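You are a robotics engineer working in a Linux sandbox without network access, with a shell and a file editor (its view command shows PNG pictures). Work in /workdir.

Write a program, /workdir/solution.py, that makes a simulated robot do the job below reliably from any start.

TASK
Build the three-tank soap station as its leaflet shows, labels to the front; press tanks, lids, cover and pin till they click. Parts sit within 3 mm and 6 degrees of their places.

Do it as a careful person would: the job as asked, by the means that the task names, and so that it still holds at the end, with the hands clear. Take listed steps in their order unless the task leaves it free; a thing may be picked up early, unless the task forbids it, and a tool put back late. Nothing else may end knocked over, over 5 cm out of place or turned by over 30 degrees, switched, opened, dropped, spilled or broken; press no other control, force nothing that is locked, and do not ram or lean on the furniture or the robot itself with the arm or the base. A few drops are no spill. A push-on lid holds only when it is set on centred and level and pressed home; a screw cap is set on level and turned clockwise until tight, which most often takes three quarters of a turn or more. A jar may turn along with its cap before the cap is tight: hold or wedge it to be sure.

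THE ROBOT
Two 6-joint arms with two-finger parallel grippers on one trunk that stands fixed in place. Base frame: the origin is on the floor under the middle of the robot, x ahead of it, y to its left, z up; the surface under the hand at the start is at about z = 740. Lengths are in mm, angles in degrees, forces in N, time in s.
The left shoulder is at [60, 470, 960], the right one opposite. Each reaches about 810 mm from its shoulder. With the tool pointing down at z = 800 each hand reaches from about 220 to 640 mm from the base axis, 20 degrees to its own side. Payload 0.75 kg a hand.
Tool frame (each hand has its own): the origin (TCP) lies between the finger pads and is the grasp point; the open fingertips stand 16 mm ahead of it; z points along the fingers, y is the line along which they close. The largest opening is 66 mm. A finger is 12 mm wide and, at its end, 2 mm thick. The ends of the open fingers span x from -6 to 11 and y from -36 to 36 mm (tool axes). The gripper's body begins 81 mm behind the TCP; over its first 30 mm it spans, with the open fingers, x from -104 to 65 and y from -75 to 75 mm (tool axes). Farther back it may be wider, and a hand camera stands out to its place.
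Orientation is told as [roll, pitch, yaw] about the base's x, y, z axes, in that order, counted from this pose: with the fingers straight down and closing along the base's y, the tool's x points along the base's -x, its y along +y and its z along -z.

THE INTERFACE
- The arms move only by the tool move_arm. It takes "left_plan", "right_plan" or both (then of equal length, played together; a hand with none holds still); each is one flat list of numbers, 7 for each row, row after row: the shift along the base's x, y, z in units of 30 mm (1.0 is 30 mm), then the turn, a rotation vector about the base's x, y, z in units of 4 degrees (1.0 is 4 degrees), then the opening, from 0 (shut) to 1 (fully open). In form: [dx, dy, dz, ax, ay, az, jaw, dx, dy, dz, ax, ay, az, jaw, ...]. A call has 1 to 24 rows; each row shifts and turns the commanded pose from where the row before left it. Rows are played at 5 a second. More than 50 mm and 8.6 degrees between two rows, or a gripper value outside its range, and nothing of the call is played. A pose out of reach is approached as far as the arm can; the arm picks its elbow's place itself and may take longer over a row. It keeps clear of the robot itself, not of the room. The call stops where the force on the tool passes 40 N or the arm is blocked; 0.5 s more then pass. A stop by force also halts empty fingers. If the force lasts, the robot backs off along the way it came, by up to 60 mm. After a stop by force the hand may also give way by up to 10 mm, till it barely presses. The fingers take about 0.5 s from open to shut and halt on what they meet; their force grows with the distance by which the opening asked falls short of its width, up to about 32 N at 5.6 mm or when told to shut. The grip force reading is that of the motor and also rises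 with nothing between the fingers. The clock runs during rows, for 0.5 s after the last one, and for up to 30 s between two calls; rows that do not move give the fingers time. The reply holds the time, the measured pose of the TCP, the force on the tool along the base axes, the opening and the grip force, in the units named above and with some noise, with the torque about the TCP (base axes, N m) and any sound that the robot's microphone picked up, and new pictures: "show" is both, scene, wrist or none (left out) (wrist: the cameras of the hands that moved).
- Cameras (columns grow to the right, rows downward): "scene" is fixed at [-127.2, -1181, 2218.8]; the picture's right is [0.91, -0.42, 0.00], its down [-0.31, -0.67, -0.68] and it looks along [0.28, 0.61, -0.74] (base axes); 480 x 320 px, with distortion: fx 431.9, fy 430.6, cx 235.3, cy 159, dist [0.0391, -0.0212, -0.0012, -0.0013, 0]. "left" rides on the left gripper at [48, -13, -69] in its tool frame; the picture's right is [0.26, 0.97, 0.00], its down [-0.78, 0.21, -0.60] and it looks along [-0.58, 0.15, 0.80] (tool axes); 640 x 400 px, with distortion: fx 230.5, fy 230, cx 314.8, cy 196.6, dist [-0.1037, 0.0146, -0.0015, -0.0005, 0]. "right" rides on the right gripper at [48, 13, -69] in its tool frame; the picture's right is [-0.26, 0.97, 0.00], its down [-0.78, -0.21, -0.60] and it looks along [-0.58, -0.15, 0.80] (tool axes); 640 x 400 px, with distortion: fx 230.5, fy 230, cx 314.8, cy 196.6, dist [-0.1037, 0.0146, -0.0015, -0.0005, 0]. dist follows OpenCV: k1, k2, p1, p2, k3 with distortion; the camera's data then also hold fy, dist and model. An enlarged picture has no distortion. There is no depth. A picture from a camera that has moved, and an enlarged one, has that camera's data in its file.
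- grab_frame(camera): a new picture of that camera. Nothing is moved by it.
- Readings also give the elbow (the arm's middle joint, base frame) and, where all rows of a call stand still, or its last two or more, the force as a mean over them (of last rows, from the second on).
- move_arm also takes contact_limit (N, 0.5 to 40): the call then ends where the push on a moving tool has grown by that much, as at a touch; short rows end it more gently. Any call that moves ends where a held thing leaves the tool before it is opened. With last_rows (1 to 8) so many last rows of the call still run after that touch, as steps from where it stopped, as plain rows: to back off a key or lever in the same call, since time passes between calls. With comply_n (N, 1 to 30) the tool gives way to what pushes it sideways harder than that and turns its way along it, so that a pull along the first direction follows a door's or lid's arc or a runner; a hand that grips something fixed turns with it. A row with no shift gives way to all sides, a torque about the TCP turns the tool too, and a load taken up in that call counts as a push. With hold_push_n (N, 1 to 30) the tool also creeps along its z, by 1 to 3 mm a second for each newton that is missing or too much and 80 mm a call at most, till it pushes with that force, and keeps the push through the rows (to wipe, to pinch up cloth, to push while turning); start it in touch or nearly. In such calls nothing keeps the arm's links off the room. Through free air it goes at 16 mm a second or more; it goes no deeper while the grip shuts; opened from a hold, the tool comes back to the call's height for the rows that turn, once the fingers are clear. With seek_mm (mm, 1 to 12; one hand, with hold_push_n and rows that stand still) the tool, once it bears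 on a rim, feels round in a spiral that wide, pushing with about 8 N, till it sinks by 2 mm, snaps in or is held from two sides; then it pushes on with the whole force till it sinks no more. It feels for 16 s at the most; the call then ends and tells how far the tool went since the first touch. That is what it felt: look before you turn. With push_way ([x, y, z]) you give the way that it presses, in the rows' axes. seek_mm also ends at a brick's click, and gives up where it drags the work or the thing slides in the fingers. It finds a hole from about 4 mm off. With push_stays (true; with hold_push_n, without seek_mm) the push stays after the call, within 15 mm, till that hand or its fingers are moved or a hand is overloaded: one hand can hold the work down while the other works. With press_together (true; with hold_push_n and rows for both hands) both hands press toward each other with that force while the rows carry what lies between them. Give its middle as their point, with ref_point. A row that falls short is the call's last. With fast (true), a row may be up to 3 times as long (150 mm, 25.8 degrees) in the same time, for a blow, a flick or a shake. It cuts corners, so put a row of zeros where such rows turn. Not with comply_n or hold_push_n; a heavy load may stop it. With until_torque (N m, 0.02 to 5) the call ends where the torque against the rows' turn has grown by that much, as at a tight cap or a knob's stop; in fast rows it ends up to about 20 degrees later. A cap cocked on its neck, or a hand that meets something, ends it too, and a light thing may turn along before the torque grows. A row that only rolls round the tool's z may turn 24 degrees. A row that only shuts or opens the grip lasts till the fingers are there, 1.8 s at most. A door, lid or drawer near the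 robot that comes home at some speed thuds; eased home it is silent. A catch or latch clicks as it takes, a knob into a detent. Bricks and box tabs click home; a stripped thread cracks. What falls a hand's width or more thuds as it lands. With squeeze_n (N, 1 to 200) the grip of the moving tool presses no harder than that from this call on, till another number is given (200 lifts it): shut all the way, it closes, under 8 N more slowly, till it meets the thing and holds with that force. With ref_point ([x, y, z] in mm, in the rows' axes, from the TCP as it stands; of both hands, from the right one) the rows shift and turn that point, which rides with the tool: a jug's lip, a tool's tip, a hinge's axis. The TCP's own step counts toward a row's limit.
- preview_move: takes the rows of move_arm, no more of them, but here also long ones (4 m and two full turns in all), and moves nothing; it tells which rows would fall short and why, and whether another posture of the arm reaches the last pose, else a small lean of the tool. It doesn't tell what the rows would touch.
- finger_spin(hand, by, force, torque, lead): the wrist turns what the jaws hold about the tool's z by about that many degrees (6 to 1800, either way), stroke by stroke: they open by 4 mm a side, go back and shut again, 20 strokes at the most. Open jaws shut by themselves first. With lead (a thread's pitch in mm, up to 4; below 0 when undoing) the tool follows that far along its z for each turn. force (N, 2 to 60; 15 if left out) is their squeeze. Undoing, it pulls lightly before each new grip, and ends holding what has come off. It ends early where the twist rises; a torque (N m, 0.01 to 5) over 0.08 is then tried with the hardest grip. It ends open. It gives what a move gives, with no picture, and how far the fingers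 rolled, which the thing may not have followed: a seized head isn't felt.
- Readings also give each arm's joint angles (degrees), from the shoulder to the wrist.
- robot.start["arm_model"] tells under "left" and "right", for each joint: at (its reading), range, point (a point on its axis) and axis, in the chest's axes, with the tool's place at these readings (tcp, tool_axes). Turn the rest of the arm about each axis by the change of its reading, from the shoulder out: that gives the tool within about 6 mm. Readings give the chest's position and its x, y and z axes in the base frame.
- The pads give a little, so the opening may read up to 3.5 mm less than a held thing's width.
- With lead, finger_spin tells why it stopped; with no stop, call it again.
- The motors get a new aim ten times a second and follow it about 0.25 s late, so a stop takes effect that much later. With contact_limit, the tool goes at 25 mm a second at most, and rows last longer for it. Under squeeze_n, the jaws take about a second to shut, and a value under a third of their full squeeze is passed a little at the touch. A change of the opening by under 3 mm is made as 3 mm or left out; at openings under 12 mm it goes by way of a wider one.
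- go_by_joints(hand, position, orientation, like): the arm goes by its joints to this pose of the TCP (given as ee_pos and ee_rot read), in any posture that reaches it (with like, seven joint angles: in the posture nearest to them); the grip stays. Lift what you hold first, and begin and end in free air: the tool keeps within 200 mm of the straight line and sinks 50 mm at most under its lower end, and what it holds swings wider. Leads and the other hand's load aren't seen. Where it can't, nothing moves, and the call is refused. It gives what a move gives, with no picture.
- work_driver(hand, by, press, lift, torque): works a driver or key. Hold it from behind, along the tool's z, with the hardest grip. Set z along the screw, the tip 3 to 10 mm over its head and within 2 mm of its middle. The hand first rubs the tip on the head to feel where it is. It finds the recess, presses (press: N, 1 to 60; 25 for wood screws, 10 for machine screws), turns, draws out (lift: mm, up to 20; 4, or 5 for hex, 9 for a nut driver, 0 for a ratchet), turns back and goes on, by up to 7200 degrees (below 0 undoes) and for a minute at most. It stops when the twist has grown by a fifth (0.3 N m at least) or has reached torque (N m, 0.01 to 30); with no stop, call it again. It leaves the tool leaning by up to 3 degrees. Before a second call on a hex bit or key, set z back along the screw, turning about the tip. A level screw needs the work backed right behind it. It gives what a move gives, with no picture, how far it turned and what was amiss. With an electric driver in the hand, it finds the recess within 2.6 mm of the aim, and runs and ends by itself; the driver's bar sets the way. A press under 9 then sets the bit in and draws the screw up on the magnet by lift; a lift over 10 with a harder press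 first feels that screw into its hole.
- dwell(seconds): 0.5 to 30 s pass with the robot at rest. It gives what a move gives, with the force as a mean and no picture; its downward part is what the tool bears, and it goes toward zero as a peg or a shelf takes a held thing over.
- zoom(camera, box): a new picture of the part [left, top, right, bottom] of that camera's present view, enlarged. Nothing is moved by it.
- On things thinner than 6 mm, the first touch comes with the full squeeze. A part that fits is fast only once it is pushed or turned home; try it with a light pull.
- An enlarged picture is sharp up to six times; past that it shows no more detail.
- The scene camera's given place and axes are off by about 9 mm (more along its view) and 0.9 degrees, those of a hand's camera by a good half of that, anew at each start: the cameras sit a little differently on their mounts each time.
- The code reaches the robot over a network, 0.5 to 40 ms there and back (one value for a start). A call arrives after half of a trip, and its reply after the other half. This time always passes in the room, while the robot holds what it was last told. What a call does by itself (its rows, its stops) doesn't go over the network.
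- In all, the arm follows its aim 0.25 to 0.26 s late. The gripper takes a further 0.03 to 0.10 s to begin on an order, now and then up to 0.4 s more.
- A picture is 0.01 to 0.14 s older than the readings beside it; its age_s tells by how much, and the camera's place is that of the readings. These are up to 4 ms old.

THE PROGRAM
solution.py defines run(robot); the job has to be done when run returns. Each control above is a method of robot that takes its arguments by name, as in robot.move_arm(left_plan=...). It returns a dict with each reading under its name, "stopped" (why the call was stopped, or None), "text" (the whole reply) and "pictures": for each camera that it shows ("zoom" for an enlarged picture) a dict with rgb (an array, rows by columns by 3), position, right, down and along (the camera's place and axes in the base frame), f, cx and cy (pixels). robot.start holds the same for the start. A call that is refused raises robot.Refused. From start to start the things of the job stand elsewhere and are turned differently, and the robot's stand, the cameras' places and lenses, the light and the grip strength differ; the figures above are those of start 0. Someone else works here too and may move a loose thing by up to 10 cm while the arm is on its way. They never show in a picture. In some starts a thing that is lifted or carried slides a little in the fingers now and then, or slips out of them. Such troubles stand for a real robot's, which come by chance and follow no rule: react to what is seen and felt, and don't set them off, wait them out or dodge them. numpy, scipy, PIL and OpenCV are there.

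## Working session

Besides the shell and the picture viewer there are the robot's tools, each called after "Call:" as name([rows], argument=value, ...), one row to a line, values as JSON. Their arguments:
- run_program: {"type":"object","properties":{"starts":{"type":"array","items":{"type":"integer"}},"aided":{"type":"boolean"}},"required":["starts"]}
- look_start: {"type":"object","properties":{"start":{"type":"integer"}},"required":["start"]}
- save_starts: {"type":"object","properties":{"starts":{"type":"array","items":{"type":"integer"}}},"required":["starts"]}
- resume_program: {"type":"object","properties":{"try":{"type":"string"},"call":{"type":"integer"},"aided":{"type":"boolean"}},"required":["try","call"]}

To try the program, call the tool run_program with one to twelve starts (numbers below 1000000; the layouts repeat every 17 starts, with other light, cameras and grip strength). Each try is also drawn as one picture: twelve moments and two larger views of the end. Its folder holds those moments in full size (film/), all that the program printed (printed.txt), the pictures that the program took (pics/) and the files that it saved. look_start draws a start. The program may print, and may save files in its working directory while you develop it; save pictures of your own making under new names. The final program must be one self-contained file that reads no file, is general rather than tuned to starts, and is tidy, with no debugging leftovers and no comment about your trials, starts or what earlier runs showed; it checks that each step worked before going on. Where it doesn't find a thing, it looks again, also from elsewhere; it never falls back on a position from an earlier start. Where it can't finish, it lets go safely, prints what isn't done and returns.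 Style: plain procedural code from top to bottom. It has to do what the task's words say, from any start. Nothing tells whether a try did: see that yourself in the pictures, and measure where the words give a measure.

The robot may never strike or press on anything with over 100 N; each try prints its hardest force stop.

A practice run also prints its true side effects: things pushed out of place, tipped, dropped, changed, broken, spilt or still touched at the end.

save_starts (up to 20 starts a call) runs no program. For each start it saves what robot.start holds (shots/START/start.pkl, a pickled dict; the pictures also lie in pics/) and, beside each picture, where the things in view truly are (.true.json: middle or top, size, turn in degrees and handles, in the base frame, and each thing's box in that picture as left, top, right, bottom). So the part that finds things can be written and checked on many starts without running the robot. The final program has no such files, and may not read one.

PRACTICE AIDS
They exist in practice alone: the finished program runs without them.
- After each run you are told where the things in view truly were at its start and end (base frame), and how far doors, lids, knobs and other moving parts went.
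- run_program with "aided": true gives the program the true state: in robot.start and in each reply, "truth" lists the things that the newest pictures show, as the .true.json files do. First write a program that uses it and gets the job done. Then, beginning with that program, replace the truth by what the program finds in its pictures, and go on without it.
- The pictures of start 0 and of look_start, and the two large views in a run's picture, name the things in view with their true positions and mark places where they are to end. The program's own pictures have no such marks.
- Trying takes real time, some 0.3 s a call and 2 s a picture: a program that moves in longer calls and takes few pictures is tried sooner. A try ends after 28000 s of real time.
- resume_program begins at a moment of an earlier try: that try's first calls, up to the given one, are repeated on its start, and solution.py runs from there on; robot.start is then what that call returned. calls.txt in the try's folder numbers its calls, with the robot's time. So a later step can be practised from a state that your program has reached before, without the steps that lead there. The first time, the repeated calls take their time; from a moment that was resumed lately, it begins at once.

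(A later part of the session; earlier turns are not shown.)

```bash
cd /workdir; cat src/25_arm.py src/30_vision.py
```

```text
# ----------------------------------------------------------------------------
# Arm kinematics. Joints are counted for both arms as for the right one
# ----------------------------------------------------------------------------

UPPER_ARM, FOREARM, HAND = np.array([60.0, 0, 300]), 300.0, 199.7
JOINT_AXES = (EZ, EY, EY, EZ, EY, EZ)
JOINT_LINKS = (0 * EZ, UPPER_ARM, FOREARM * EZ, 0 * EZ, 0 * EZ, HAND * EZ)
JOINT_LOW = np.array([-120, -80, 24, -170, 10, -170.0])    # inside the real ranges, and clear of the
JOINT_HIGH = np.array([120, 69, 160, 170, 110, 170.0])     # stretched elbow and the straight wrist
AIM_LOW, AIM_HIGH = np.array([(-174, -103, 16, -174, 4, -174), (174, 69.8, 176, 174, 125, 174)])
MIRROR = {"left": np.array([-1, 1, 1, -1, 1, -1]), "right": np.ones(6)}


def forward(joints):
    """The tool's pose from the shoulder, and each joint's place and axis."""
    R, p, places, axes = np.eye(3), np.zeros((*joints.shape[:-1], 3)), [], []
    for j, (axis, link) in enumerate(zip(JOINT_AXES, JOINT_LINKS)):
        R = R @ turn(axis, joints[..., j])
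        places.append(p)
        axes.append(R @ axis)
        p = p + R @ link
    return pose(p, R), np.stack(places, -2), np.stack(axes, -2)


def jacobian(joints):
    """The tool's step for one degree of each joint."""
    T, places, axes = forward(joints)
    return np.hstack([np.cross(axes, T[:3, 3] - places) * DEG, axes]).T


def backward(T):
    """The joints for tool poses from the shoulder: elbow up, wrist bent the one way."""
    x, y, z = np.moveaxis(T[..., :3, 3] - HAND * T[..., :3, 2], -1, 0)
    upper, offset = np.linalg.norm(UPPER_ARM), np.arctan2(UPPER_ARM[0], UPPER_ARM[2])
    bend = np.arccos(np.clip((x * x + y * y + z * z - upper ** 2 - FOREARM ** 2) / (2 * upper * FOREARM), -1, 1))
    lean = np.arctan2(np.hypot(x, y), z) - np.arctan2(FOREARM * np.sin(bend), upper + FOREARM * np.cos(bend))
    waist, shoulder, elbow = np.arctan2(y, x) / DEG, (lean - offset) / DEG, (bend + offset) / DEG
    W = turn(EY, -shoulder - elbow) @ turn(EZ, -waist) @ T[..., :3, :3]
    wrist = (np.arctan2(W[..., 1, 2], W[..., 0, 2]), np.arccos(np.clip(W[..., 2, 2], -1, 1)),
             np.arctan2(W[..., 2, 1], -W[..., 2, 0]))
    return np.stack([waist, shoulder, elbow, *(np.array(wrist) / DEG)], -1)


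def joint_room(joints):
    """How many degrees the nearest joint limit is away."""
    return np.minimum(joints - JOINT_LOW, JOINT_HIGH - joints).min(-1)


def read_pose(reply, hand):
    R = Rotation.from_euler("xyz", reply[hand + "_ee_rot"], degrees=True).as_matrix()
    return pose(reply[hand + "_ee_pos"], R @ np.diag([-1.0, 1, -1]))


def joints_near(joints, T):
    """Joint readings, sharpened by the finer reading of the tool's pose from the shoulder."""
    J, weight = jacobian(joints), information(0.15, 0.15, 0.15, 0.05, 0.05, 0.05)
    miss = step_between(forward(joints)[0], T)
    return joints + np.linalg.solve(J.T @ weight @ J + np.eye(6) / 0.1 ** 2, J.T @ weight @ miss)


def read_joints(reply, hand, shoulder):
    joints = np.delete(reply[hand + "_joint angles"], 2) * MIRROR[hand]
    return joints_near(joints, shifted(read_pose(reply, hand), -shoulder))


# ----------------------------------------------------------------------------
# Pictures, and fitting a shape's edges to them
# ----------------------------------------------------------------------------

def camera_of(picture):
    u, _, vt = np.linalg.svd(np.array([picture["right"], picture["down"], picture["along"]]).T)
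    return pose(picture["position"], u @ vt)


def make_view(picture, T, cast, fingers):
    """A picture without distortion, with its camera's pose and colour cast, and the fingers before it."""
    rgb, f = np.asarray(picture["rgb"]), picture["f"]
    K = np.array([[f, 0, picture["cx"]], [0, picture.get("fy", f), picture["cy"]], [0, 0, 1.0]])
    if picture.get("dist") is not None:
        maps = cv2.initUndistortRectifyMap(K, np.array(picture["dist"], float), None, K,
                                           rgb.shape[1::-1], cv2.CV_32FC1)
        rgb = cv2.remap(rgb, *maps, cv2.INTER_CUBIC, borderMode=cv2.BORDER_REPLICATE)
    return Record(rgb=rgb, K=K, T=T, cast=cast, fingers=fingers, size=np.array(rgb.shape[1::-1]), cache={})


def halved(view, times=1):
    for _ in range(times):
        if "half" not in view.cache:
            rgb = cv2.pyrDown(view.rgb)
            view.cache["half"] = Record(rgb=rgb, K=view.K * [[0.5], [0.5], [1]], cast=view.cast, fingers=view.fingers,
                                        size=np.array(rgb.shape[1::-1]), cache={})
        view.cache["half"].T, view = view.T, view.cache["half"]
    return view


def project(view, points):
    p = (points - view.T[:3, 3]) @ view.T[:3, :3]
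    return p[..., :2] / np.maximum(p[..., 2:], 1.0) * view.K[[0, 1], [0, 1]] + view.K[:2, 2], p[..., 2]


def rays(view, pixels):
    flat = (np.asarray(pixels, float) - view.K[:2, 2]) / view.K[[0, 1], [0, 1]]
    return np.concatenate([flat, np.ones_like(flat[..., :1])], -1) @ view.T[:3, :3].T


def in_picture(view, pixels, depth, margin=4):
    return (depth > 15) & np.all((pixels > margin) & (pixels < view.size - 1 - margin), -1)


def gradients(image, blur):
    image = cv2.GaussianBlur(image.astype(np.float32), (0, 0), blur)
    return [cv2.Sobel(image, cv2.CV_32F, *d, scale=1 / 8).reshape(*image.shape[:2], -1) for d in ((1, 0), (0, 1))]


def brightness_gradients(view):
    if "light" not in view.cache:
        view.cache["light"] = gradients(100 * np.log(view.rgb + np.float32(40)), 1.0)
    return view.cache["light"]


def chroma(rgb):
    """Red and blue against green, as logarithms."""
    light = np.log(cv2.GaussianBlur(rgb.astype(np.float32), (0, 0), 1.0) + 8)
    return light[..., ::2] - light[..., 1:2]


def colour_map(view, colour):
    """How plainly each pixel has a colour, from 0 to 1."""
    if colour not in view.cache:
        red, blue = np.moveaxis(chroma(view.rgb) - np.float32(view.cast), -1, 0)
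        lead = {"green": lambda: np.minimum(-red - 0.03, -blue + 0.02) / 0.15,
                "blue": lambda: np.minimum(-red - 0.04, blue) / 0.13,
                "red": lambda: (red + 1.1 * blue - 0.1) / 0.3,
                "orange": lambda: np.minimum(red + 0.1 * blue - 0.2, -blue - 0.3) / 0.17,
                "amber": lambda: np.minimum(((red - blue) * (view.rgb[..., 1] / np.float32(160) + 0.4) - 0.38) / 0.22,
                                            (red + 0.3 * blue + 0.02) / 0.08),
                "grey": lambda: (0.16 - np.hypot(red, blue)) / 0.09}[colour]()
        view.cache[colour] = np.clip(lead, 0, 1)
    return view.cache[colour]


def colour_gradients(view, colour):
    if ("slope", colour) not in view.cache:
        view.cache["slope", colour] = gradients(colour_map(view, colour), 1.3)
    return view.cache["slope", colour]


def behind(view, points, others):
    """Which points the fingers or other things hide from the camera."""
    eye, hidden = view.T[:3, 3], np.zeros(len(points), bool)
    for shape, T in [(finger, view.T @ T) for finger, T in view.fingers] + list(others):
        lines, middle = points - eye, apply(T, shape.centre) - eye
        share = np.clip(lines @ middle / np.sum(lines * lines, 1), 0, 1)
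        near = (np.linalg.norm(lines * share[:, None] - middle, axis=1) < shape.radius) & ~hidden
        if near.any():
            back = inv(T)
            hidden[near] = ray_hits(shape, apply(back, eye), apply(back, points[near]))
    return hidden


def visible_edges(shape, T, view, others=()):
    """The shape's edge samples that the view shows: where, which way, and whether on its outline."""
    eye = apply(inv(T), view.T[:3, 3])
    sight = unit(eye - shape.points)
    front1, front2 = np.sum(shape.n1 * sight, 1) > 0, np.sum(shape.n2 * sight, 1) > 0
    rim = front1 != front2
    index = np.flatnonzero((rim | (front1 & ~shape.smooth)) & in_picture(view, *project(view, apply(T, shape.points))))
    sight, rim, points, tangent = sight[index], rim[index], shape.points[index], shape.tangent[index]
    n1, n2, bevel = shape.n1[index], shape.n2[index], shape.bevel[index, None]
    across = np.cross(tangent, sight)
    lengthwise = np.linalg.norm(across, axis=1) < 0.15
    across = unit(across) * np.where(np.sum(across * (n1 + n2), 1) < 0, -1, 1)[:, None]
    hidden = lengthwise | ray_hits(shape, eye, points + 0.5 * sight + 0.15 * unit(n1 + n2))
    outer = rim & ~ray_hits(shape, eye, points + 0.7 * across, far=9.0)
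    points = points + bevel * (np.where(rim[:, None], across, unit(n1 + n2)) - n1 - n2)
    world = apply(T, points)
    keep = ~hidden & ~behind(view, world + 1.5 * sight @ T[:3, :3].T, others)
    world, across = world[keep], across[keep] @ T[:3, :3].T
    pixels, depth = project(view, world)
    way = unit(project(view, world + 0.1 * tangent[keep] @ T[:3, :3].T)[0] - pixels)
    normal = np.c_[-way[:, 1], way[:, 0]]
    normal *= np.where(np.sum(normal * (project(view, world + 0.1 * across)[0] - pixels), 1) < 0, -1, 1)[:, None]
    return Record(index=index[keep], points=points[keep], pixels=pixels, depth=depth, normal=normal,
                  outer=outer[keep], view=view)


def sample_gradient(grads, edges, reach):
    """The gradient across and along each edge, on a line of pixels across it."""
    n, offsets = edges.normal[:, None], np.arange(-reach, reach + 1)[None, :, None]
    way = np.stack([-n[..., 1], n[..., 0]], -1)
    total = 0
    for side in (-1.5, 0, 1.5):
        at = (edges.pixels[:, None] + offsets * n + side * way).astype(np.float32)
        total = total + np.array([cv2.remap(g, at, None, cv2.INTER_LINEAR).reshape(*at.shape[:2], -1) for g in grads]) / 3
    return total[0] * n[..., :1] + total[1] * n[..., 1:], total[0] * way[..., :1] + total[1] * way[..., 1:]


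def edge_candidates(edges, reach, colour, count=4):
    """The best few picture edges near each sample: offsets (px) and merits (0 to 1)."""
    across, along = sample_gradient(brightness_gradients(edges.view), edges, reach)
    strength = np.linalg.norm(across, axis=-1)
    merit = np.maximum(strength - 1.5 * np.linalg.norm(along, axis=-1) - 0.4, 0)
    merit = merit / (merit + 1.5)
    if colour:
        fall = -sample_gradient(colour_gradients(edges.view, colour), edges, reach)[0][..., 0]
        fall = np.maximum(fall, 0)
        merit = np.where(edges.outer[:, None], merit * (0.15 + fall / (fall + 0.04)), merit * 0.5)
    left, middle, right = strength[:, :-2], strength[:, 1:-1], strength[:, 2:]
    merit = np.where((middle > left) & (middle >= right), merit[:, 1:-1], 0)
    offset = np.arange(1 - reach, reach) + np.clip(0.5 * (left - right) / np.minimum(left - 2 * middle + right, -1e-6), -.5, .5)
    best = np.argsort(-merit, axis=1)[:, :count]
    return np.take_along_axis(offset, best, 1), np.take_along_axis(merit, best, 1)


def pixel_slopes(edges, world, origin):
    """How each sample moves across its edge (px) with a step of the pose."""
    view = edges.view
    p = (world - view.T[:3, 3]) @ view.T[:3, :3]
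    n = edges.normal * view.K[[0, 1], [0, 1]] / p[:, 2:]
    g = np.c_[n, -np.sum(n * p[:, :2], 1) / p[:, 2]] @ view.T[:3, :3].T
    return np.c_[g, np.cross(world - origin, g) * DEG]


def match_edges(edges, world, sigma):
    """Each sample's likeliest picture edge: its offset from the sample and a robust weight."""
    moved = np.sum((project(edges.view, world)[0] - edges.pixels) * edges.normal, 1)
    miss = edges.offsets - moved[:, None]
    weight = edges.merits / (1 + (miss / sigma) ** 2) ** 2
    best = np.argmax(weight, 1)[:, None]
    return np.take_along_axis(miss, best, 1)[:, 0], np.take_along_axis(weight, best, 1)[:, 0]


def fit_pose(shape, T, views, prior, colour=None, others=(), reaches=(12, 6, 4), anchor=None):
    """Refines a pose on the views' edges, held toward the anchor by the prior's information."""
    anchor = T if anchor is None else anchor
    result = Record(T=T, info=np.zeros((6, 6)), score=0.0, count=0, worth=0.0)
    for reach in reaches:
        sets = [e for e in (visible_edges(shape, T, v, others) for v in views) if len(e.index) > 3]
        count = sum(len(e.index) for e in sets)
        if count < 12:
            return result
        for edges in sets:
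            edges.offsets, edges.merits = edge_candidates(edges, reach + 1, colour)
        for sigma in np.array([0.6, 0.45, 0.3, 0.25]) * reach:
            H, g, total = np.zeros((6, 6)), np.zeros(6), 0.0
            for edges in sets:
                world = apply(T, edges.points)
                miss, weight = match_edges(edges, world, sigma)
                J = pixel_slopes(edges, world, T[:3, 3])
                noise = max(0.5, sigma / 3) ** 2 + (shape.slop * edges.view.K[0, 0] / edges.depth) ** 2
                share = weight * min(1.0, 60 / len(weight)) / noise
                H, g, total = H + J.T @ (J * share[:, None]), g + J.T @ (share * miss), total + weight.sum()
            T = stepped(T, np.linalg.solve(H + prior, g + prior @ step_between(T, anchor)))
    chance = sum(np.sum(np.where(edges.outer | (colour is None), 0.24, 0.12)) for edges in sets)
    return Record(T=T, info=H, score=total / count, count=count, worth=total - chance)


def edge_maps(view, spread, colour=None):
    """For each direction, how near each pixel is to an edge (or to the colour's outline) facing that way."""
    key = ("maps", spread, colour)
    if key not in view.cache:
        gx, gy = colour_gradients(view, colour) if colour else brightness_gradients(view)
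        gx, gy, maps = gx.mean(-1), gy.mean(-1), []
        disc = cv2.getStructuringElement(cv2.MORPH_ELLIPSE, (2 * spread + 1,) * 2)
        for a in np.arange(16 if colour else 8) * np.pi / 8:
            c, s = np.float32(np.cos(a)), np.float32(np.sin(a))
            across, along = cv2.blur(gx * c + gy * s, (3, 3)), cv2.blur(np.abs(gy * c - gx * s), (3, 3))
            merit = np.maximum((-30 * across - 30 * along if colour else np.abs(across) - 1.5 * along) - 0.3, 0)
            near = cv2.GaussianBlur(cv2.dilate(merit / (merit + 1.5), disc), (0, 0), 0.7 * spread)
            maps.append(np.uint8(255 * near + 0.5))
        view.cache[key] = np.array(maps)
    return view.cache[key]


def score_steps(edges, T, steps, spread, colour=None, most=250):
    """How well the edges would lie on the picture after each of many steps of the pose."""
    use = np.flatnonzero(edges.outer) if colour else np.arange(len(edges.index))
    if len(use) < 8:
        return np.zeros(len(steps))
    use = use[::len(use) // most + 1]
    turns = Rotation.from_rotvec(steps[:, 3:] * DEG).as_matrix()
    world = (edges.points[use] @ T[:3, :3].T) @ turns.transpose(0, 2, 1) + (T[:3, 3] + steps[:, :3])[:, None]
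    pixels, depth = project(edges.view, world)
    seen = in_picture(edges.view, pixels, depth)
    x, y = np.moveaxis(np.where(seen[..., None], pixels + 0.5, 0).astype(int), -1, 0)
    maps = edge_maps(edges.view, spread, colour)
    direction = np.round(np.arctan2(edges.normal[use, 1], edges.normal[use, 0]) * 8 / np.pi).astype(int) % len(maps)
    return np.where(seen, maps[direction, y, x] / 255, 0.15).mean(1)


def best_steps(shape, T, view, steps, spread, colour, others, count):
    """The poses after the best few of the steps that differ in the picture."""
    scores = score_steps(visible_edges(shape, T, view, others), T, steps, spread, colour)
    corners, found = shape.corners[::len(shape.corners) // 12 + 1], []
    for i in np.argsort(-scores)[:150]:
        guess = stepped(T, steps[i])
        pixels = project(view, apply(guess, corners))[0]
        if all(np.median(np.linalg.norm(pixels - p, axis=1)) > 1.5 * spread for _, p in found):
            found.append((guess, pixels))
            if len(found) == count:
                break
    return [guess for guess, _ in found]


def search_pose(shape, T, view, cov, colour=None, others=(), tries=3, samples=1500):
    """A few likely poses round T, by random steps that narrow on the best."""
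    rng, root = np.random.default_rng(1), np.linalg.cholesky(cov).T
    poses = best_steps(shape, T, view, rng.normal(size=(samples, 6)) @ root, 6, colour, others, tries)
    for k, spread in enumerate((6, 4, 2)):
        steps = rng.normal(size=(500, 6)) @ root * rng.random((500, 1)) * 0.4 / 2 ** k
        scores = [score_steps(visible_edges(shape, guess, view, others), guess, steps, spread, colour) for guess in poses]
        poses = [stepped(guess, steps[np.argsort(-score)[:4]].mean(0)) for guess, score in zip(poses, scores)]
    return poses


def coarseness(shape, T, cov, view):
    """How often to halve a view till the doubt of the pose spans a few pixels only."""
    depth = max(project(view, apply(T, shape.centre))[1], 40)
    doubt = np.sqrt(np.diag(cov)[:3].max() + np.diag(cov)[3:].max() * (0.7 * shape.radius * DEG) ** 2)
    scale = view.K[0, 0] / depth
    return int(np.clip(min(np.log2(doubt * scale / 4), np.log2(shape.radius * scale / 22)), 0, 3))


def locate(shape, T, cov, views, colour=None, others=(), tries=2, samples=1500):
    """The best fit of a shape that is thought to be at T, with that covariance, in views from one place."""
    prior, fits = np.linalg.inv(cov), []
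    coarse = coarseness(shape, T, cov, views[0])
    for guess in [T] + search_pose(shape, T, halved(views[0], coarse), cov, colour, others, tries, samples):
        steps = [halved(views[0], k) for k in range(coarse, 0, -1)]
        if len(views) > 1:
            closer = int(np.log2(views[-1].K[0, 0] / views[0].K[0, 0]))
            steps += [views[0]] + [halved(views[-1], k) for k in range(closer - 1, 0, -1)]
        for view in steps:
            guess = fit_pose(shape, guess, [view], prior, colour, others, (6, 4), T).T
        fit = fit_pose(shape, guess, views, prior, colour, others, (7, 4) if steps else (9, 6, 4), T)
        step = step_between(T, fit.T)
        fit.merit, fit.cov = fit.score - 0.003 * step @ prior @ step, np.linalg.inv(fit.info + prior)
        fits.append(fit)
    return max(fits, key=lambda fit: fit.merit)
```

```bash
cd /workdir; cat src/40_motion.py src/45_calib.py
```

```text
# ----------------------------------------------------------------------------
# Moving an arm. The joints lag their aim by sag and friction, which are learnt
# on the way; the aim is kept by counting the rows
# ----------------------------------------------------------------------------

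FULL_WIDTH = 66.0
FRICTION = np.array([0.22, 0.85, 0.55, 0.3, 0.3, 0.3])        # degrees
STIFFNESS = np.array([3.5, 3.1, 6.5, 0.9, 2.0, 0.3])          # N m per degree


class Trouble(Exception):
    """A step did not go as planned."""


def make_arm(start, hand):
    shoulder = np.array(start["arm_model"][hand]["point"][1]) + [0, 0, round(start["chest position"][2])]
    joints = read_joints(start, hand, shoulder)
    side = 1 if hand == "left" else -1
    return Record(hand=hand, side=side, shoulder=shoulder, joints=joints, parked=np.array([12.0 * side, -25, 105, 0, 85, 0]),
                  aim=forward(joints)[0], lag=np.outer(FRICTION, (0, 1, 0)), lean=np.zeros(6),
                  lag_cov=np.array([np.diag([0.3, 0.1 * f, 1.0]) for f in FRICTION]),
                  lens=start["pictures"][hand], camera=inv(read_pose(start, hand)) @ camera_of(start["pictures"][hand]),
                  cast=np.median(chroma(start["pictures"][hand]["rgb"]), axis=(0, 1)), error=np.zeros(18),
                  opening=FULL_WIDTH, width=FULL_WIDTH, held=None, way_back=[])


def take_readings(cell, reply):
    cell.heard, cell.reply = cell.heard + reply["text"], reply
    if "heard" in reply["text"] or reply["stopped"]: note("HEARD", [l for l in reply["text"].split("\n") if not l.startswith(("left", "right", "chest", "time_s"))], reply["stopped"])
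    for arm in cell.arms:
        arm.joints = read_joints(reply, arm.hand, arm.shoulder)
        arm.width = reply[arm.hand + "_width"]


def force_on(cell, arm):
    return np.linalg.norm(cell.reply[arm.hand + "_contact_force"])


def base_pose(arm):
    return stepped(pose(arm.shoulder), arm.error[6:12])


def tool_pose(arm, joints=None):
    """Where the tool truly is at these readings, by the errors learnt so far."""
    return base_pose(arm) @ forward((arm.joints if joints is None else joints) + arm.error[:6])[0]


def joints_for(arm, T):
    return backward(inv(base_pose(arm)) @ T) - arm.error[:6]


def lag_terms(arm, joints):
    """What each joint's lag is made of: a constant, friction against its last move, and the lever of the weight."""
    T, places, axes = forward(joints)
    return np.c_[np.ones(6), arm.lean, np.cross(axes, apply(T, -100 * EZ) - places)[:, 2] / 400]


def learn_lag(arm, travel):
    """One Kalman step for each joint that was last driven one way."""
    seen, terms = backward(arm.aim) - arm.joints, lag_terms(arm, arm.joints)
    note("   lag", arm.hand, *np.round(np.r_[travel, arm.joints, seen, arm.lean], 2))
    arm.lag_cov += np.diag([0.003 + 0.001 * travel, 0.0001 + 0.00005 * travel, 0.0001 * travel])
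    for j in np.flatnonzero(arm.lean):
        h, P = terms[j], arm.lag_cov[j]
        gain = P @ h / (h @ P @ h + 0.1 ** 2)
        arm.lag[j] += gain * np.clip(seen[j] - h @ arm.lag[j], -1.5, 1.5)
        arm.lag_cov[j] = P - np.outer(gain, h @ P)
    arm.lag[:, 1] = np.clip(arm.lag[:, 1], 0.3 * FRICTION, 2.5 * FRICTION)


def aim_by_joints(cell, arm, joints):
    """Sends the arm to a posture by its joints, which also tells for sure what its aim is."""
    aim = forward(np.clip(joints, AIM_LOW, AIM_HIGH))[0]
    angles = Rotation.from_matrix(aim[:3, :3] @ np.diag([-1.0, 1, -1])).as_euler("xyz", degrees=True)
    with contextlib.suppress(cell.robot.Refused):
        take_readings(cell, cell.robot.go_by_joints(
            hand=arm.hand, position=(aim[:3, 3] + arm.shoulder).tolist(), orientation=angles.tolist(),
            like=np.insert(joints * MIRROR[arm.hand], 2, 0).tolist()))
        arm.aim = aim


def aim_anew(cell, arm):
    """Aims the arm at where it stands, after a move that was cut short."""
    arm.aim, arm.lean = forward(arm.joints)[0], np.zeros(6)
    aim_by_joints(cell, arm, arm.joints + np.sum(arm.lag * lag_terms(arm, arm.joints), 1))


def send_aims(cell, arm, aims):
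    """Plays tool poses as rows. Returns why the robot stopped, if it did."""
    poses = [arm.aim]
    for aim in aims:
        step = step_between(poses[-1], aim)
        count = int(max(np.linalg.norm(step[:3]) / 48, np.linalg.norm(step[3:]) / 8.3)) + 1
        poses += list(stepped(poses[-1], np.outer(np.arange(1, count + 1) / count, step)))
    poses = np.array(poses)
    rows = np.c_[step_between(poses[:-1], poses[1:]) / [30, 30, 30, 4, 4, 4], np.full(len(poses) - 1, arm.opening / FULL_WIDTH)]
    for first in range(0, len(rows), 24):
        reply = cell.robot.move_arm(**{arm.hand + "_plan": rows[first:first + 24].ravel().tolist()})
        take_readings(cell, reply)
        if reply["stopped"]:
            aim_anew(cell, arm)
            return reply["stopped"]
        arm.aim = poses[min(first + 24, len(rows))]
    return None


def drive(cell, arm, path, torque=None):
    """Moves through joint angles, one a row: through free air, or else with a torque on top to press with."""
    start, reached, aims = arm.joints, arm.joints, []
    for joints in path:
        arm.lean = np.sign(joints - reached) * (np.abs(joints - reached) > 0.04)
        reached = np.where(arm.lean, joints, reached)
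        aims.append(joints + np.sum(arm.lag * lag_terms(arm, joints), 1) + (0 if torque is None else torque / STIFFNESS))
    if stopped := send_aims(cell, arm, forward(np.clip(aims, AIM_LOW, AIM_HIGH))[0]):
        raise Trouble(f"the {arm.hand} arm stopped: {stopped}")
    if torque is None:
        note("   drive", len(path), step_between(forward(path[-1])[0], forward(arm.joints)[0])[:3], cell.reply[arm.hand + "_contact_force"], (10 * (path[-1] - start)).round().astype(int), (100 * (arm.joints - path[-1])).round().astype(int), (100 * arm.lag[:, 1]).round().astype(int))
        if force_on(cell, arm) > 24 or np.abs(arm.joints - path[-1]).max() > 4:
            aim_anew(cell, arm)
            raise Trouble(f"the {arm.hand} arm is held up")
        learn_lag(arm, np.abs(arm.joints - start).max())


def relax(cell, arm):
    """Takes the push off the tool, leaving it where it is."""
    drive(cell, arm, [arm.joints], np.zeros(6))


def joint_path(start, end, speed=1.0):
    """Rows from one posture to another, slowing toward the end."""
    poses = forward(np.linspace(start, end, 9))[0]
    distance, angle = gap(poses[:-1], poses[1:])
    count = int(max(distance.max() / 36, angle.max() / 7) * 8 / speed) + 1
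    shares = np.r_[np.arange(1, count), count - 0.4, count - 0.1, count] / count
    return start + np.outer(shares, end - start)


def torque_for(arm, force):
    return jacobian(arm.joints)[:3].T @ force / (1000 * DEG)


def move_tool(cell, arm, end, step=8.0):
    path = line_path(arm, end, step)
    if joint_room(path).min() < -5 or np.abs(np.diff(np.vstack([arm.joints, path]), axis=0)).max() > 25:
        raise Trouble(f"the {arm.hand} arm cannot go straight there")
    drive(cell, arm, path)


def settle(cell, arm, T, within, tries=4):
    """Corrects the tool's pose till it is off by less than so many mm and degrees."""
    for _ in range(tries):
        if max(gap(tool_pose(arm), T)) < within:
            break
        move_tool(cell, arm, T, 4.0)


def set_jaw(cell, arm, opening):
    arm.opening = opening
    if stopped := send_aims(cell, arm, [arm.aim, arm.aim]):
        raise Trouble(f"the {arm.hand} hand stopped: {stopped}")


def line_path(arm, end, step=8.0):
    start = tool_pose(arm)
    distance, angle = gap(start, end)
    count = int(max(distance / step, angle * 4 / step)) + 1
    return joints_for(arm, stepped(start, np.outer(np.arange(1, count + 1) / count, step_between(start, end))))


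# ----------------------------------------------------------------------------
# Learning the robot's errors while it works: one Kalman filter over each arm's
# joint offsets, base and camera mount, and the places of stand and board
# ----------------------------------------------------------------------------

ARM_DOUBT = (0.7, 0.7, 1, 2.5, 2.5, 2.5, 4, 4, 5, 0.4, 0.4, 0.4, 4, 4, 4, 0.35, 0.35, 0.35)
ARM_DRIFT = (0.01, 0.02, 0.02, 0.03, 0.03, 0.03, 0.1, 0.1, 0.1, 0, 0, 0, 0, 0, 0, 0, 0, 0)
UNMODELLED = covariance(0.3, 0.3, 0.3, 0.06, 0.06, 0.06)
ARM_SLOTS = {"left": slice(0, 18), "right": slice(18, 36)}
MARK_SLOTS = {"stand": slice(36, 39), "board": slice(39, 42)}
ON_PLANE = np.eye(6)[:, [0, 1, 5]]


def camera_pose(arm, joints, error=None):
    error = arm.error if error is None else error
    return (stepped(pose(arm.shoulder), error[..., 6:12]) @ forward(joints + error[..., :6])[0]
            @ stepped(arm.camera, error[..., 12:]))


def arm_view(arm, picture):
    arm.joints = joints_near(arm.joints, shifted(camera_of(picture) @ inv(arm.camera), -arm.shoulder))
    fingers = finger_blockers(inv(stepped(arm.camera, arm.error[12:])), arm.width)
    view = make_view(picture, camera_pose(arm, arm.joints), arm.cast, fingers)
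    view.arm, view.joints = arm, arm.joints
    return view


def refresh(views):
    for view in views:
        view.T = camera_pose(view.arm, view.joints)


def photograph(cell, arm):
    return arm_view(arm, cell.robot.grab_frame(camera=arm.hand)["pictures"][arm.hand])


def close_up(cell, arm, points, narrowest=110):
    """An enlarged view round some points, or none where they are not in the picture."""
    lens, local = arm.lens, apply(inv(camera_pose(arm, arm.joints)), points)
    flat = np.clip(local[:, :2] / np.maximum(local[:, 2:], 10), -1.6, 1.6)
    r2 = np.sum(flat ** 2, 1, keepdims=True)
    pixels = flat * (1 + lens["dist"][0] * r2 + lens["dist"][1] * r2 ** 2) * lens["f"] + [lens["cx"], lens["cy"]]
    size = np.array(np.shape(lens["rgb"])[1::-1])
    low, high = np.clip(pixels.min(0), 0, size), np.clip(pixels.max(0), 0, size)
    if np.any(high - low < 3):
        return []
    extent = size * np.clip(np.max((high - low + 24) / size), narrowest / size[0], 0.8)
    corner = np.clip((low + high - extent) / 2, 0, size - extent)
    reply = cell.robot.zoom(camera=arm.hand, box=np.r_[corner, corner + extent].astype(int).tolist())
    return [arm_view(arm, reply["pictures"]["zoom"])]


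def sensitivity(view, T, on_tool=False):
    """How a thing at T would seem to shift with each of the filter's values."""
    arm, H = view.arm, np.zeros((6, 42))
    errors = arm.error + 0.01 * np.eye(18)
    H[:, ARM_SLOTS[arm.hand]] = step_between(T, view.T @ inv(camera_pose(arm, view.joints, errors)) @ T).T / 0.01
    if on_tool:
        H[:, ARM_SLOTS[arm.hand]][:, :12] = 0
    return H


def move_mark(cell, name, T):
    """Corrects a mark's pose; the stand takes the fitted parts along, the board the loose ones."""
    change, cell.marks[name].T = T @ inv(cell.marks[name].T), T
    for part in cell.parts:
        if part.T is not None and part.fitted == (name == "stand"):
            part.T = change @ part.T


def learn(cell, H, cov, T, fit):
    gain = cell.cov @ H.T @ np.linalg.inv(cov)
    change = gain @ step_between(T, fit.T)
    cell.cov = cell.cov - gain @ (cov - fit.cov) @ gain.T
    cell.cov = (cell.cov + cell.cov.T) / 2
    for arm in cell.arms:
        arm.error = arm.error + change[ARM_SLOTS[arm.hand]]
    for name, slot in MARK_SLOTS.items():
        move_mark(cell, name, stepped(cell.marks[name].T, ON_PLANE @ change[slot]))


def doubt_mark(cell, name, shift, angle):
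    slot = MARK_SLOTS[name]
    cell.cov[slot, slot] += covariance(shift, shift, angle)


def sight_fingers(cell, views):
    """Learns from the open fingers how the camera sits on the hand."""
    refresh(views)
    arm = views[0].arm
    T = tool_pose(arm, views[0].joints)
    H = sensitivity(views[0], T, on_tool=True)
    cov = H @ cell.cov @ H.T + covariance(0.15, 0.15, 0.15, 0.15, 0.15, 0.15)
    bare = [Record(**{**vars(view), "fingers": [], "cache": {}}) for view in views]
    fit = locate(fingers_shape(arm.width), T, cov, bare, tries=4)
    if fit.score > 0.35:
        learn(cell, H, cov, T, fit)
    return fit.score > 0.35


def sight_mark(cell, name, views, others, least=0.35):
    """Learns from the stand or the board where the camera truly is. Gives its pose as these views show it."""
    refresh(views)
    mark, slot = cell.marks[name], ARM_SLOTS[views[0].arm.hand]
    cell.cov[slot, slot] += covariance(*ARM_DRIFT)
    H = sensitivity(views[0], mark.T)
    H[:, MARK_SLOTS[name]] = ON_PLANE
    cov = H @ cell.cov @ H.T + UNMODELLED
    lost = np.trace(cov[:3, :3]) > 5 ** 2
    fit = locate(mark.outline, mark.T, cov, views, others=others, tries=4 if lost else 1, samples=5000 if lost else 500)
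    note(name, views[0].arm.hand, round(fit.score, 2), fit.count, step_between(mark.T, fit.T), np.sqrt(np.diag(cov)))
    if fit.score < least or fit.count < 60:
        return None
    from_camera = inv(views[0].T) @ fit.T
    learn(cell, H, cov, mark.T, fit)
    refresh(views)
    return views[0].T @ from_camera
```

```bash
cd /workdir; cat src/50_route.py src/55_kinds.py
```

```text
# ----------------------------------------------------------------------------
# Keeping clear of things: the hand's outline, routes and places to look from
# ----------------------------------------------------------------------------

TABLE_Z, BOARD_Z = 740.0, 750.0
TABLE_FRONT = -229.0        # in the board's frame
ROOM = make_shape([box(0, 1500, -1200, 1200, 600, TABLE_Z), box(-400, 205, -700, 700, 600, 836),
                   box(-60, 165, 370, 570, 600, 1010), box(-60, 165, -570, -370, 600, 1010),
                   box(-400, -80, -200, 200, 600, 1800)], 500)
LEAFLET = make_shape([solid([(x, y, z) for x, z in ((0, -10), (100, 290), (400, 290), (400, -10)) for y in (30, 560)])], 500)
CLOTH = make_shape([box(0, 250, -650, -350, -10, 35)], 500)
SWEEP = np.array([9, 9, 7, 4, 4, 2])        # about how far (mm) a degree of each joint moves the hand
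HAND_BODY = surface_points([box(-38, 38, -76, 76, -100, -81), box(-36, 26, -24, 24, -138, -100),
                            box(-106, -58, -24, 24, -128, -90), box(-58, -36, -20, 20, -135, -112),
                            lathe(0, 0, (36, -138), (38, -225))], 12)
FINGER_POINTS = np.vstack([(p := surface_points(FINGERS[1].solids, spacing))[(low < p[:, 2]) & (p[:, 2] <= high)]
                           for spacing, low, high in ((1.5, 13, 17), (2.5, -8, 13), (7, -90, -8))])


@functools.lru_cache(maxsize=64)
def hand_points(side, opening):
    """The hand's outline in the tool's frame, and the slack that each point needs."""
    finger = FINGER_POINTS + [0, opening / 2, 0]
    points = np.vstack([finger, finger * [1, -1, 1], HAND_BODY, [[48, -13 * side, -69]]])
    slack = np.r_[np.tile(0.04 * np.maximum(-finger[:, 2], 0), 2), np.full(len(HAND_BODY), 4), 19]
    return points, slack


def arm_clearance(arm, joints, obstacles, opening, load=None, enough=15.0):
    """How far the hand, the forearm and the points of a load stay from the obstacles in each posture."""
    T, places, _ = forward(joints + arm.error[:6])
    points, slack = hand_points(arm.side, opening)
    if load is not None:
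        points, slack = np.vstack([points, load]), np.r_[slack, np.zeros(len(load))]
    forearm = places[:, 2, None] + np.linspace(0.3, 1, 8)[:, None] * (places[:, 3] - places[:, 2])[:, None]
    world = np.concatenate([apply(base_pose(arm) @ T, points), apply(base_pose(arm), forearm)], 1)
    return clearance(world, np.r_[slack, np.full(8, 42)], obstacles, enough)


def things_in_sight(cell, *but):
    """Shapes and poses of all that is known to stand about, other than what is named or held."""
    things = [*cell.marks.values(), *cell.parts]
    left_out = [id(thing) for thing in (*but, *(arm.held for arm in cell.arms))]
    return [(thing.shape, thing.T) for thing in things if thing.T is not None and id(thing) not in left_out]


def obstacles_of(cell, *but):
    """All that the arms keep clear of. Leaflet and cloth begin behind the board, and behind any part there."""
    board, obstacles = cell.marks["board"].T, [(ROOM, np.eye(4))]
    corners = np.vstack([(0, 0, 0)] + [apply(inv(board) @ part.T, part.shape.corners[::3])
                                       for part in cell.parts if part.T is not None])
    for shape in (LEAFLET, CLOTH):
        before = corners[(corners[:, 1] > shape.low[1]) & (corners[:, 1] < shape.high[1]), 0]
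        obstacles.append((shape, board @ pose((before.max(initial=145) + 20) * EX)))
    return obstacles + things_in_sight(cell, *but)


def load_points(arm):
    return None if arm.held is None else apply(arm.in_hand, arm.held.kind.points)


def raised(joints, degrees):
    return np.clip(joints + [0, -degrees, 0.4 * degrees, 0, 0, 0], JOINT_LOW, JOINT_HIGH)


def find_route(cell, arm, goal):
    """Postures to pass on a free way to the goal: straight, over the top, or by random detours."""
    obstacles, load, start = obstacles_of(cell), load_points(arm), arm.joints
    width = round(arm.width)
    ends = arm_clearance(arm, np.array([start, goal]), obstacles, width, load, 25.0)

    def free(a, b, near_a, near_b):
        count = int(np.abs(b - a) @ SWEEP / 14) + 3
        path = np.linspace(a, b, count)
        way = np.linspace(0, 14.0 * count, count)
        need = np.minimum(20, np.minimum(near_a - 1.5 + 0.05 * way, near_b - 1.5 + 0.05 * way[::-1]))
        return all(np.all(arm_clearance(arm, path[k::4], obstacles, width, load, 25.0) >= need[k::4])
                   for k in range(min(4, count)))

    def tucked(joints):
        return np.r_[joints[0], arm.parked[1:3], joints[3:]]

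    rng, routes = np.random.default_rng(2), [[]]
    for degrees in (8, 16, 28):
        routes += [[raised(goal, degrees)], [raised(start, degrees)], [raised(start, degrees), raised(goal, degrees)]]
    routes += [[raised(start, d), tucked(start), tucked(goal), raised(goal, d)] for d in (20, 8, 0)]
    for _ in range(60):
        first, last = (np.clip(raised(q, 12) + rng.normal(size=6) * 10, JOINT_LOW, JOINT_HIGH) for q in (start, goal))
        routes.append([first, tucked(first), tucked(last), last])
    for route in routes:
        stops, room = [start, *route, goal], [ends[0], *[25] * len(route), ends[1]]
        if all(free(stops[k], stops[k + 1], room[k], room[k + 1]) for k in range(len(stops) - 1)):
            return stops
    raise Trouble(f"no free way for the {arm.hand} arm")


def travel(cell, arm, goal, opening=None):
    """Takes an arm to a posture through free air, with the other arm parked. It halts short of the goal to
    learn its lag there. Empty jaws widen only at the goal."""
    other = cell.arms[arm is cell.arms[0]]
    if goal is not arm.parked and np.abs(other.joints - other.parked).max() > 10:
        travel(cell, other, other.parked)
    if opening is not None and opening < arm.opening:
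        set_jaw(cell, arm, opening)
    stops, arm.way_back = find_route(cell, arm, goal), []
    last_leg = np.abs(goal - stops[-2]) @ SWEEP
    halt = goal + (stops[-2] - goal) * min(100 / max(last_leg, 1), 1)
    if goal is not arm.parked and np.abs(halt - arm.joints) @ SWEEP > 100:
        stops[-1:] = [halt] * int(last_leg > 100)
        drive(cell, arm, np.vstack([joint_path(a, b) for a, b in zip(stops, stops[1:])]))
        stops = [halt, goal]
    drive(cell, arm, np.vstack([joint_path(a, b) for a, b in zip(stops, stops[1:])]))
    if opening is not None and opening > arm.opening:
        set_jaw(cell, arm, opening)


def sphere_directions(count):
    z, angle = 1 - (2 * np.arange(count) + 1) / count, np.arange(count) * np.pi * (3 - 5 ** 0.5)
    return np.c_[np.sqrt(1 - z * z) * np.cos(angle), np.sqrt(1 - z * z) * np.sin(angle), z]


def frames_along(z):
    """Rotations whose third axes are these directions."""
    x = unit(np.cross([0.01, 1, 0.02], z))
    return np.stack([x, np.cross(z, x), z], -1)


def look_from(cell, arm, target, toward, distance, but=(), twist=None):
    """Takes the camera to where it sees the target, as nearly from that side as may be. Tells whether it could."""
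    sides = sphere_directions(300)
    sides = sides[(sides @ unit(np.array(toward, float)) > 0.6) & (sides[:, 2] > 0.1)]
    blockers = [thing for thing in things_in_sight(cell, *but) if thing[0] is not BOARD]
    for shape, T in blockers:
        sides = sides[~ray_hits(shape, apply(inv(T), target), apply(inv(T), target + distance * sides))]
    sides = np.repeat(sides, 12, axis=0)
    R = frames_along(-sides) @ turn(EZ, 30.0 * np.arange(len(sides))) @ turn(EX, -22)
    joints = joints_for(arm, pose(target + distance * sides, R) @ inv(stepped(arm.camera, arm.error[12:])))
    cost = 150 * np.arccos(np.clip(sides @ unit(np.array(toward, float)), -1, 1))
    cost += 0.12 * np.abs(joints - arm.joints)[:, 3:].sum(1) if twist is None else np.abs(joints[:, 5] - twist) / 3
    order = [i for i in np.argsort(cost) if joint_room(joints[i]) > 3 and joints[i, 2] > 34]
    for first in range(0, len(order), 20):
        batch = joints[order[first:first + 20]]
        free = arm_clearance(arm, batch, obstacles_of(cell), FULL_WIDTH, load_points(arm), 25.0) > 22
        if free.any():
            travel(cell, arm, batch[free][0], FULL_WIDTH if arm.held is None else None)
            return True
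    return False


def blockers_for(cell, arm, *but):
    """What may hide a thing from this hand's camera."""
    held = [] if arm.held is None or any(arm.held is b for b in but) else [(arm.held.shape, tool_pose(arm) @ arm.in_hand)]
    return held + things_in_sight(cell, *but)


def sight_marks(cell, arm, views):
    return [sight_mark(cell, name, views, blockers_for(cell, arm, mark)) for name, mark in cell.marks.items()]


# ----------------------------------------------------------------------------
# What is known of each kind of part: how it lies, is held and goes in
# ----------------------------------------------------------------------------

PAD = np.array([3.0, 0, 11])        # the middle of the pads' hold, in the tool's frame


def make_grips(shape, holds):
    """Tool poses in the part's frame: each hold (point, closing line, width, cost) from all round."""
    frames, widths, costs = [], [], []
    for point, line, width, cost in holds:
        for y in (np.array(line, float), -np.array(line, float)):
            z = turn(y, np.arange(0, 360, 10)) @ (EX if y[2] else -EZ)
            R = np.stack([np.cross(y, z), np.broadcast_to(y, z.shape), z], -1)
            T = pose(point - R @ PAD, R)
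            free = clearance(apply(T, hand_points(0, width + 2)[0]), 0.0, [(shape, np.eye(4))]) > 0.3
            frames += list(T[free])
            widths += [width] * free.sum()
            costs += [cost] * free.sum()
    return Record(T=np.array(frames), width=np.array(widths, float), cost=np.array(costs, float))


def rest_pose(shape, down):
    """The part lying on the plane z = 0, that side down and its middle over the origin."""
    R = Rotation.align_vectors([-EZ], [unit(np.array(down, float))])[0].as_matrix()
    return pose(-(R @ shape.centre) * [1, 1, 0] - EZ * (shape.corners @ R[2]).min(), R)


def make_kind(name, parts, area, symmetry, downs, steady, holds, seat, depth, press=None):
    """Downs: the sides it may lie on, of which the steady ones will do to put it down.
    Seat: its place in the stand. Depth: how far above that it first meets it.
    Press: for a part that clicks, the points where a fingertip can press it."""
    shape = make_shape(parts, 1.5, 0.8)
    rests = np.array([rest_pose(shape, down) for down in downs])
    return Record(name=name, solids=parts, shape=shape, sketch=make_shape(parts, 4, 0.8),
                  points=surface_points(shape.solids, 5), rests=rests, steady=rests[list(steady)],
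                  turns=pose(R=turn(EZ, np.arange(symmetry) * 360 / symmetry)), grips=make_grips(shape, holds),
                  area=area, seat=np.array(seat, float), depth=depth, press=press)


PAN = make_kind("drip pan", pan_parts(), (5000, 60000), 1, [-EZ, (0.06, 0, 1)], [0],
                [((-51, 0, 9), EY, 29, 0), ((34.7, 0, 10), EX, 2.5, 25), ((-34.7, 35, 10), EX, 2.5, 25),
                 ((-34.7, -35, 10), EX, 2.5, 25)], (-4, 0, 10), 0)
PUMP = make_kind("pump", pump_parts(), (100, 5000), 24, [-EZ, (1, 0, -0.227), EZ], [1],
                 [((0, 0, 45), EY, 16, 0), ((0, 0, 22), EY, 20, 5)], (5, 0, 46), 32)
PLATE = make_kind("push plate", plate_parts(), (250, 5000), 1, [-EZ, -EX, (1, 0, -0.78), EY, -EY, EZ, EX], [1, 0],
                  [((-3, 0, 30), EY, 44, 0), ((-5, 0, 22), EY, 44, 2), ((-5, 0, 12), EY, 44, 15), ((-8, 0, 29), EY, 44, 3), ((-4, 0, 33), EY, 44, 3),
                   ((0, 0, 35), EY, 44, 6), ((7, 0, 32), EY, 44, 12), ((0, 0, 32), EX, 19.5, 20),
                   ((-5, 15, 20), EX, 9.3, 25), ((-5, -15, 20), EX, 9.3, 25),
                   ((-5, 0, 18), EZ, 36, 15), ((-5, 12, 18), EZ, 36, 20), ((-5, -12, 18), EZ, 36, 20)], (-32.2, 0, 50), 15.1)
TANK = make_kind("tank", tank_parts(), (1300, 15000), 1, [-EZ, -EX, EX, EY, -EY, EZ], [0, 1, 2, 3, 4],
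                 [((0, 0, 86), EX, 46, 0), ((0, 0, 65), EX, 46, 3), ((0, 0, 86), EY, 52, 2), ((0, 0, 55), EY, 52, 4),
                  ((0, 0, 20), EX, 46, 12), ((0, 0, 20), EY, 52, 12), ((14, 0, 92), EY, 52, 20), ((14, 0, 7), EY, 52, 25),
                  ((0, -14, 86), EX, 46, 8), ((0, 14, 86), EX, 46, 8), ((-14, 0, 86), EY, 52, 10),
                  ((-21.85, 0, 89), EX, 2.3, 25), ((21.85, 0, 89), EX, 2.3, 25)],
                 (5, 0, 81.8), 16.2, [])
LID = make_kind("lid", lid_parts(), (700, 7000), 2, [-EZ, EZ, (1, 0, -0.38), (0, 1, -0.38), EX, EY], [0, 1],
                [((0, 0, 14), EX, 46, 0), ((0, 0, 14), EY, 52, 2), ((0, -14, 14), EX, 46, 8), ((0, 14, 14), EX, 46, 8),
                 ((-12, 0, 14), EY, 52, 10), ((12, 0, 14), EY, 52, 10)], (5, 0, 174), 6, [(0, 0, 17)])
COVER = make_kind("top cover", cover_parts(), (4000, 50000), 2, [(0.54, 0, -1), -EZ, (0.9, 0, 1), EX], [0],
                  [((0, y, 18), EX, 50, abs(y) / 3) for y in (0, -25, 25)]
                  + [((0, 0, 30), line, 20, 8) for line in turn(EZ, np.arange(0, 180, 22.5)) @ EX],
                  (5, 0, 188), 12, [(0, y, 22) for y in (-22, 22, -90, 90)])
PIN = make_kind("lock pin", pin_parts(), (100, 3000), 2, [(1, 0, 0.186), (1, 0, -0.32), EZ, EY], [0],
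                [((x, 0, 21), EY, 26, 4 * abs(x)) for x in (-4, -2.5, -1, 1, 2.5, 4)]
                + [((x, 0, 18), EY, 26, 8 + 4 * abs(x)) for x in (-3, -1.5, 1.5, 3)]
                + [((0, 0, 28), EX, 6, 3), ((-1, 0, 18), EZ, 36, 30), ((1, 0, 18), EZ, 36, 30)],
                (5, 0, 213), 11, [(0, 0, 36)])
BAYS = (("orange", "lotion", 0), ("green", "soap", 60), ("blue", "gel", -60))


def make_part(name, kind, colour, y=0):
    return Record(name=name, kind=kind, shape=kind.shape, colour=colour, seat=pose(kind.seat + y * EY), T=None,
                  last=None, sure=False, fitted=False, clicked=False, done=False, shunned=[], misses=[], failures=0)


def make_parts():
    """All parts, in the leaflet's order."""
    parts = [make_part(PAN.name, PAN, None)]
    parts += [make_part(f"{soap} pump", PUMP, None, y) for _, soap, y in BAYS]
    parts += [make_part(f"{colour} push plate", PLATE, colour, y) for colour, _, y in BAYS]
    parts += [make_part(f"{soap} tank", TANK, colour.replace("orange", "amber"), y) for colour, soap, y in BAYS]
    parts += [make_part(f"{soap} lid", LID, colour, y) for colour, soap, y in BAYS]
    return parts + [make_part(COVER.name, COVER, None), make_part(PIN.name, PIN, "red")]
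```

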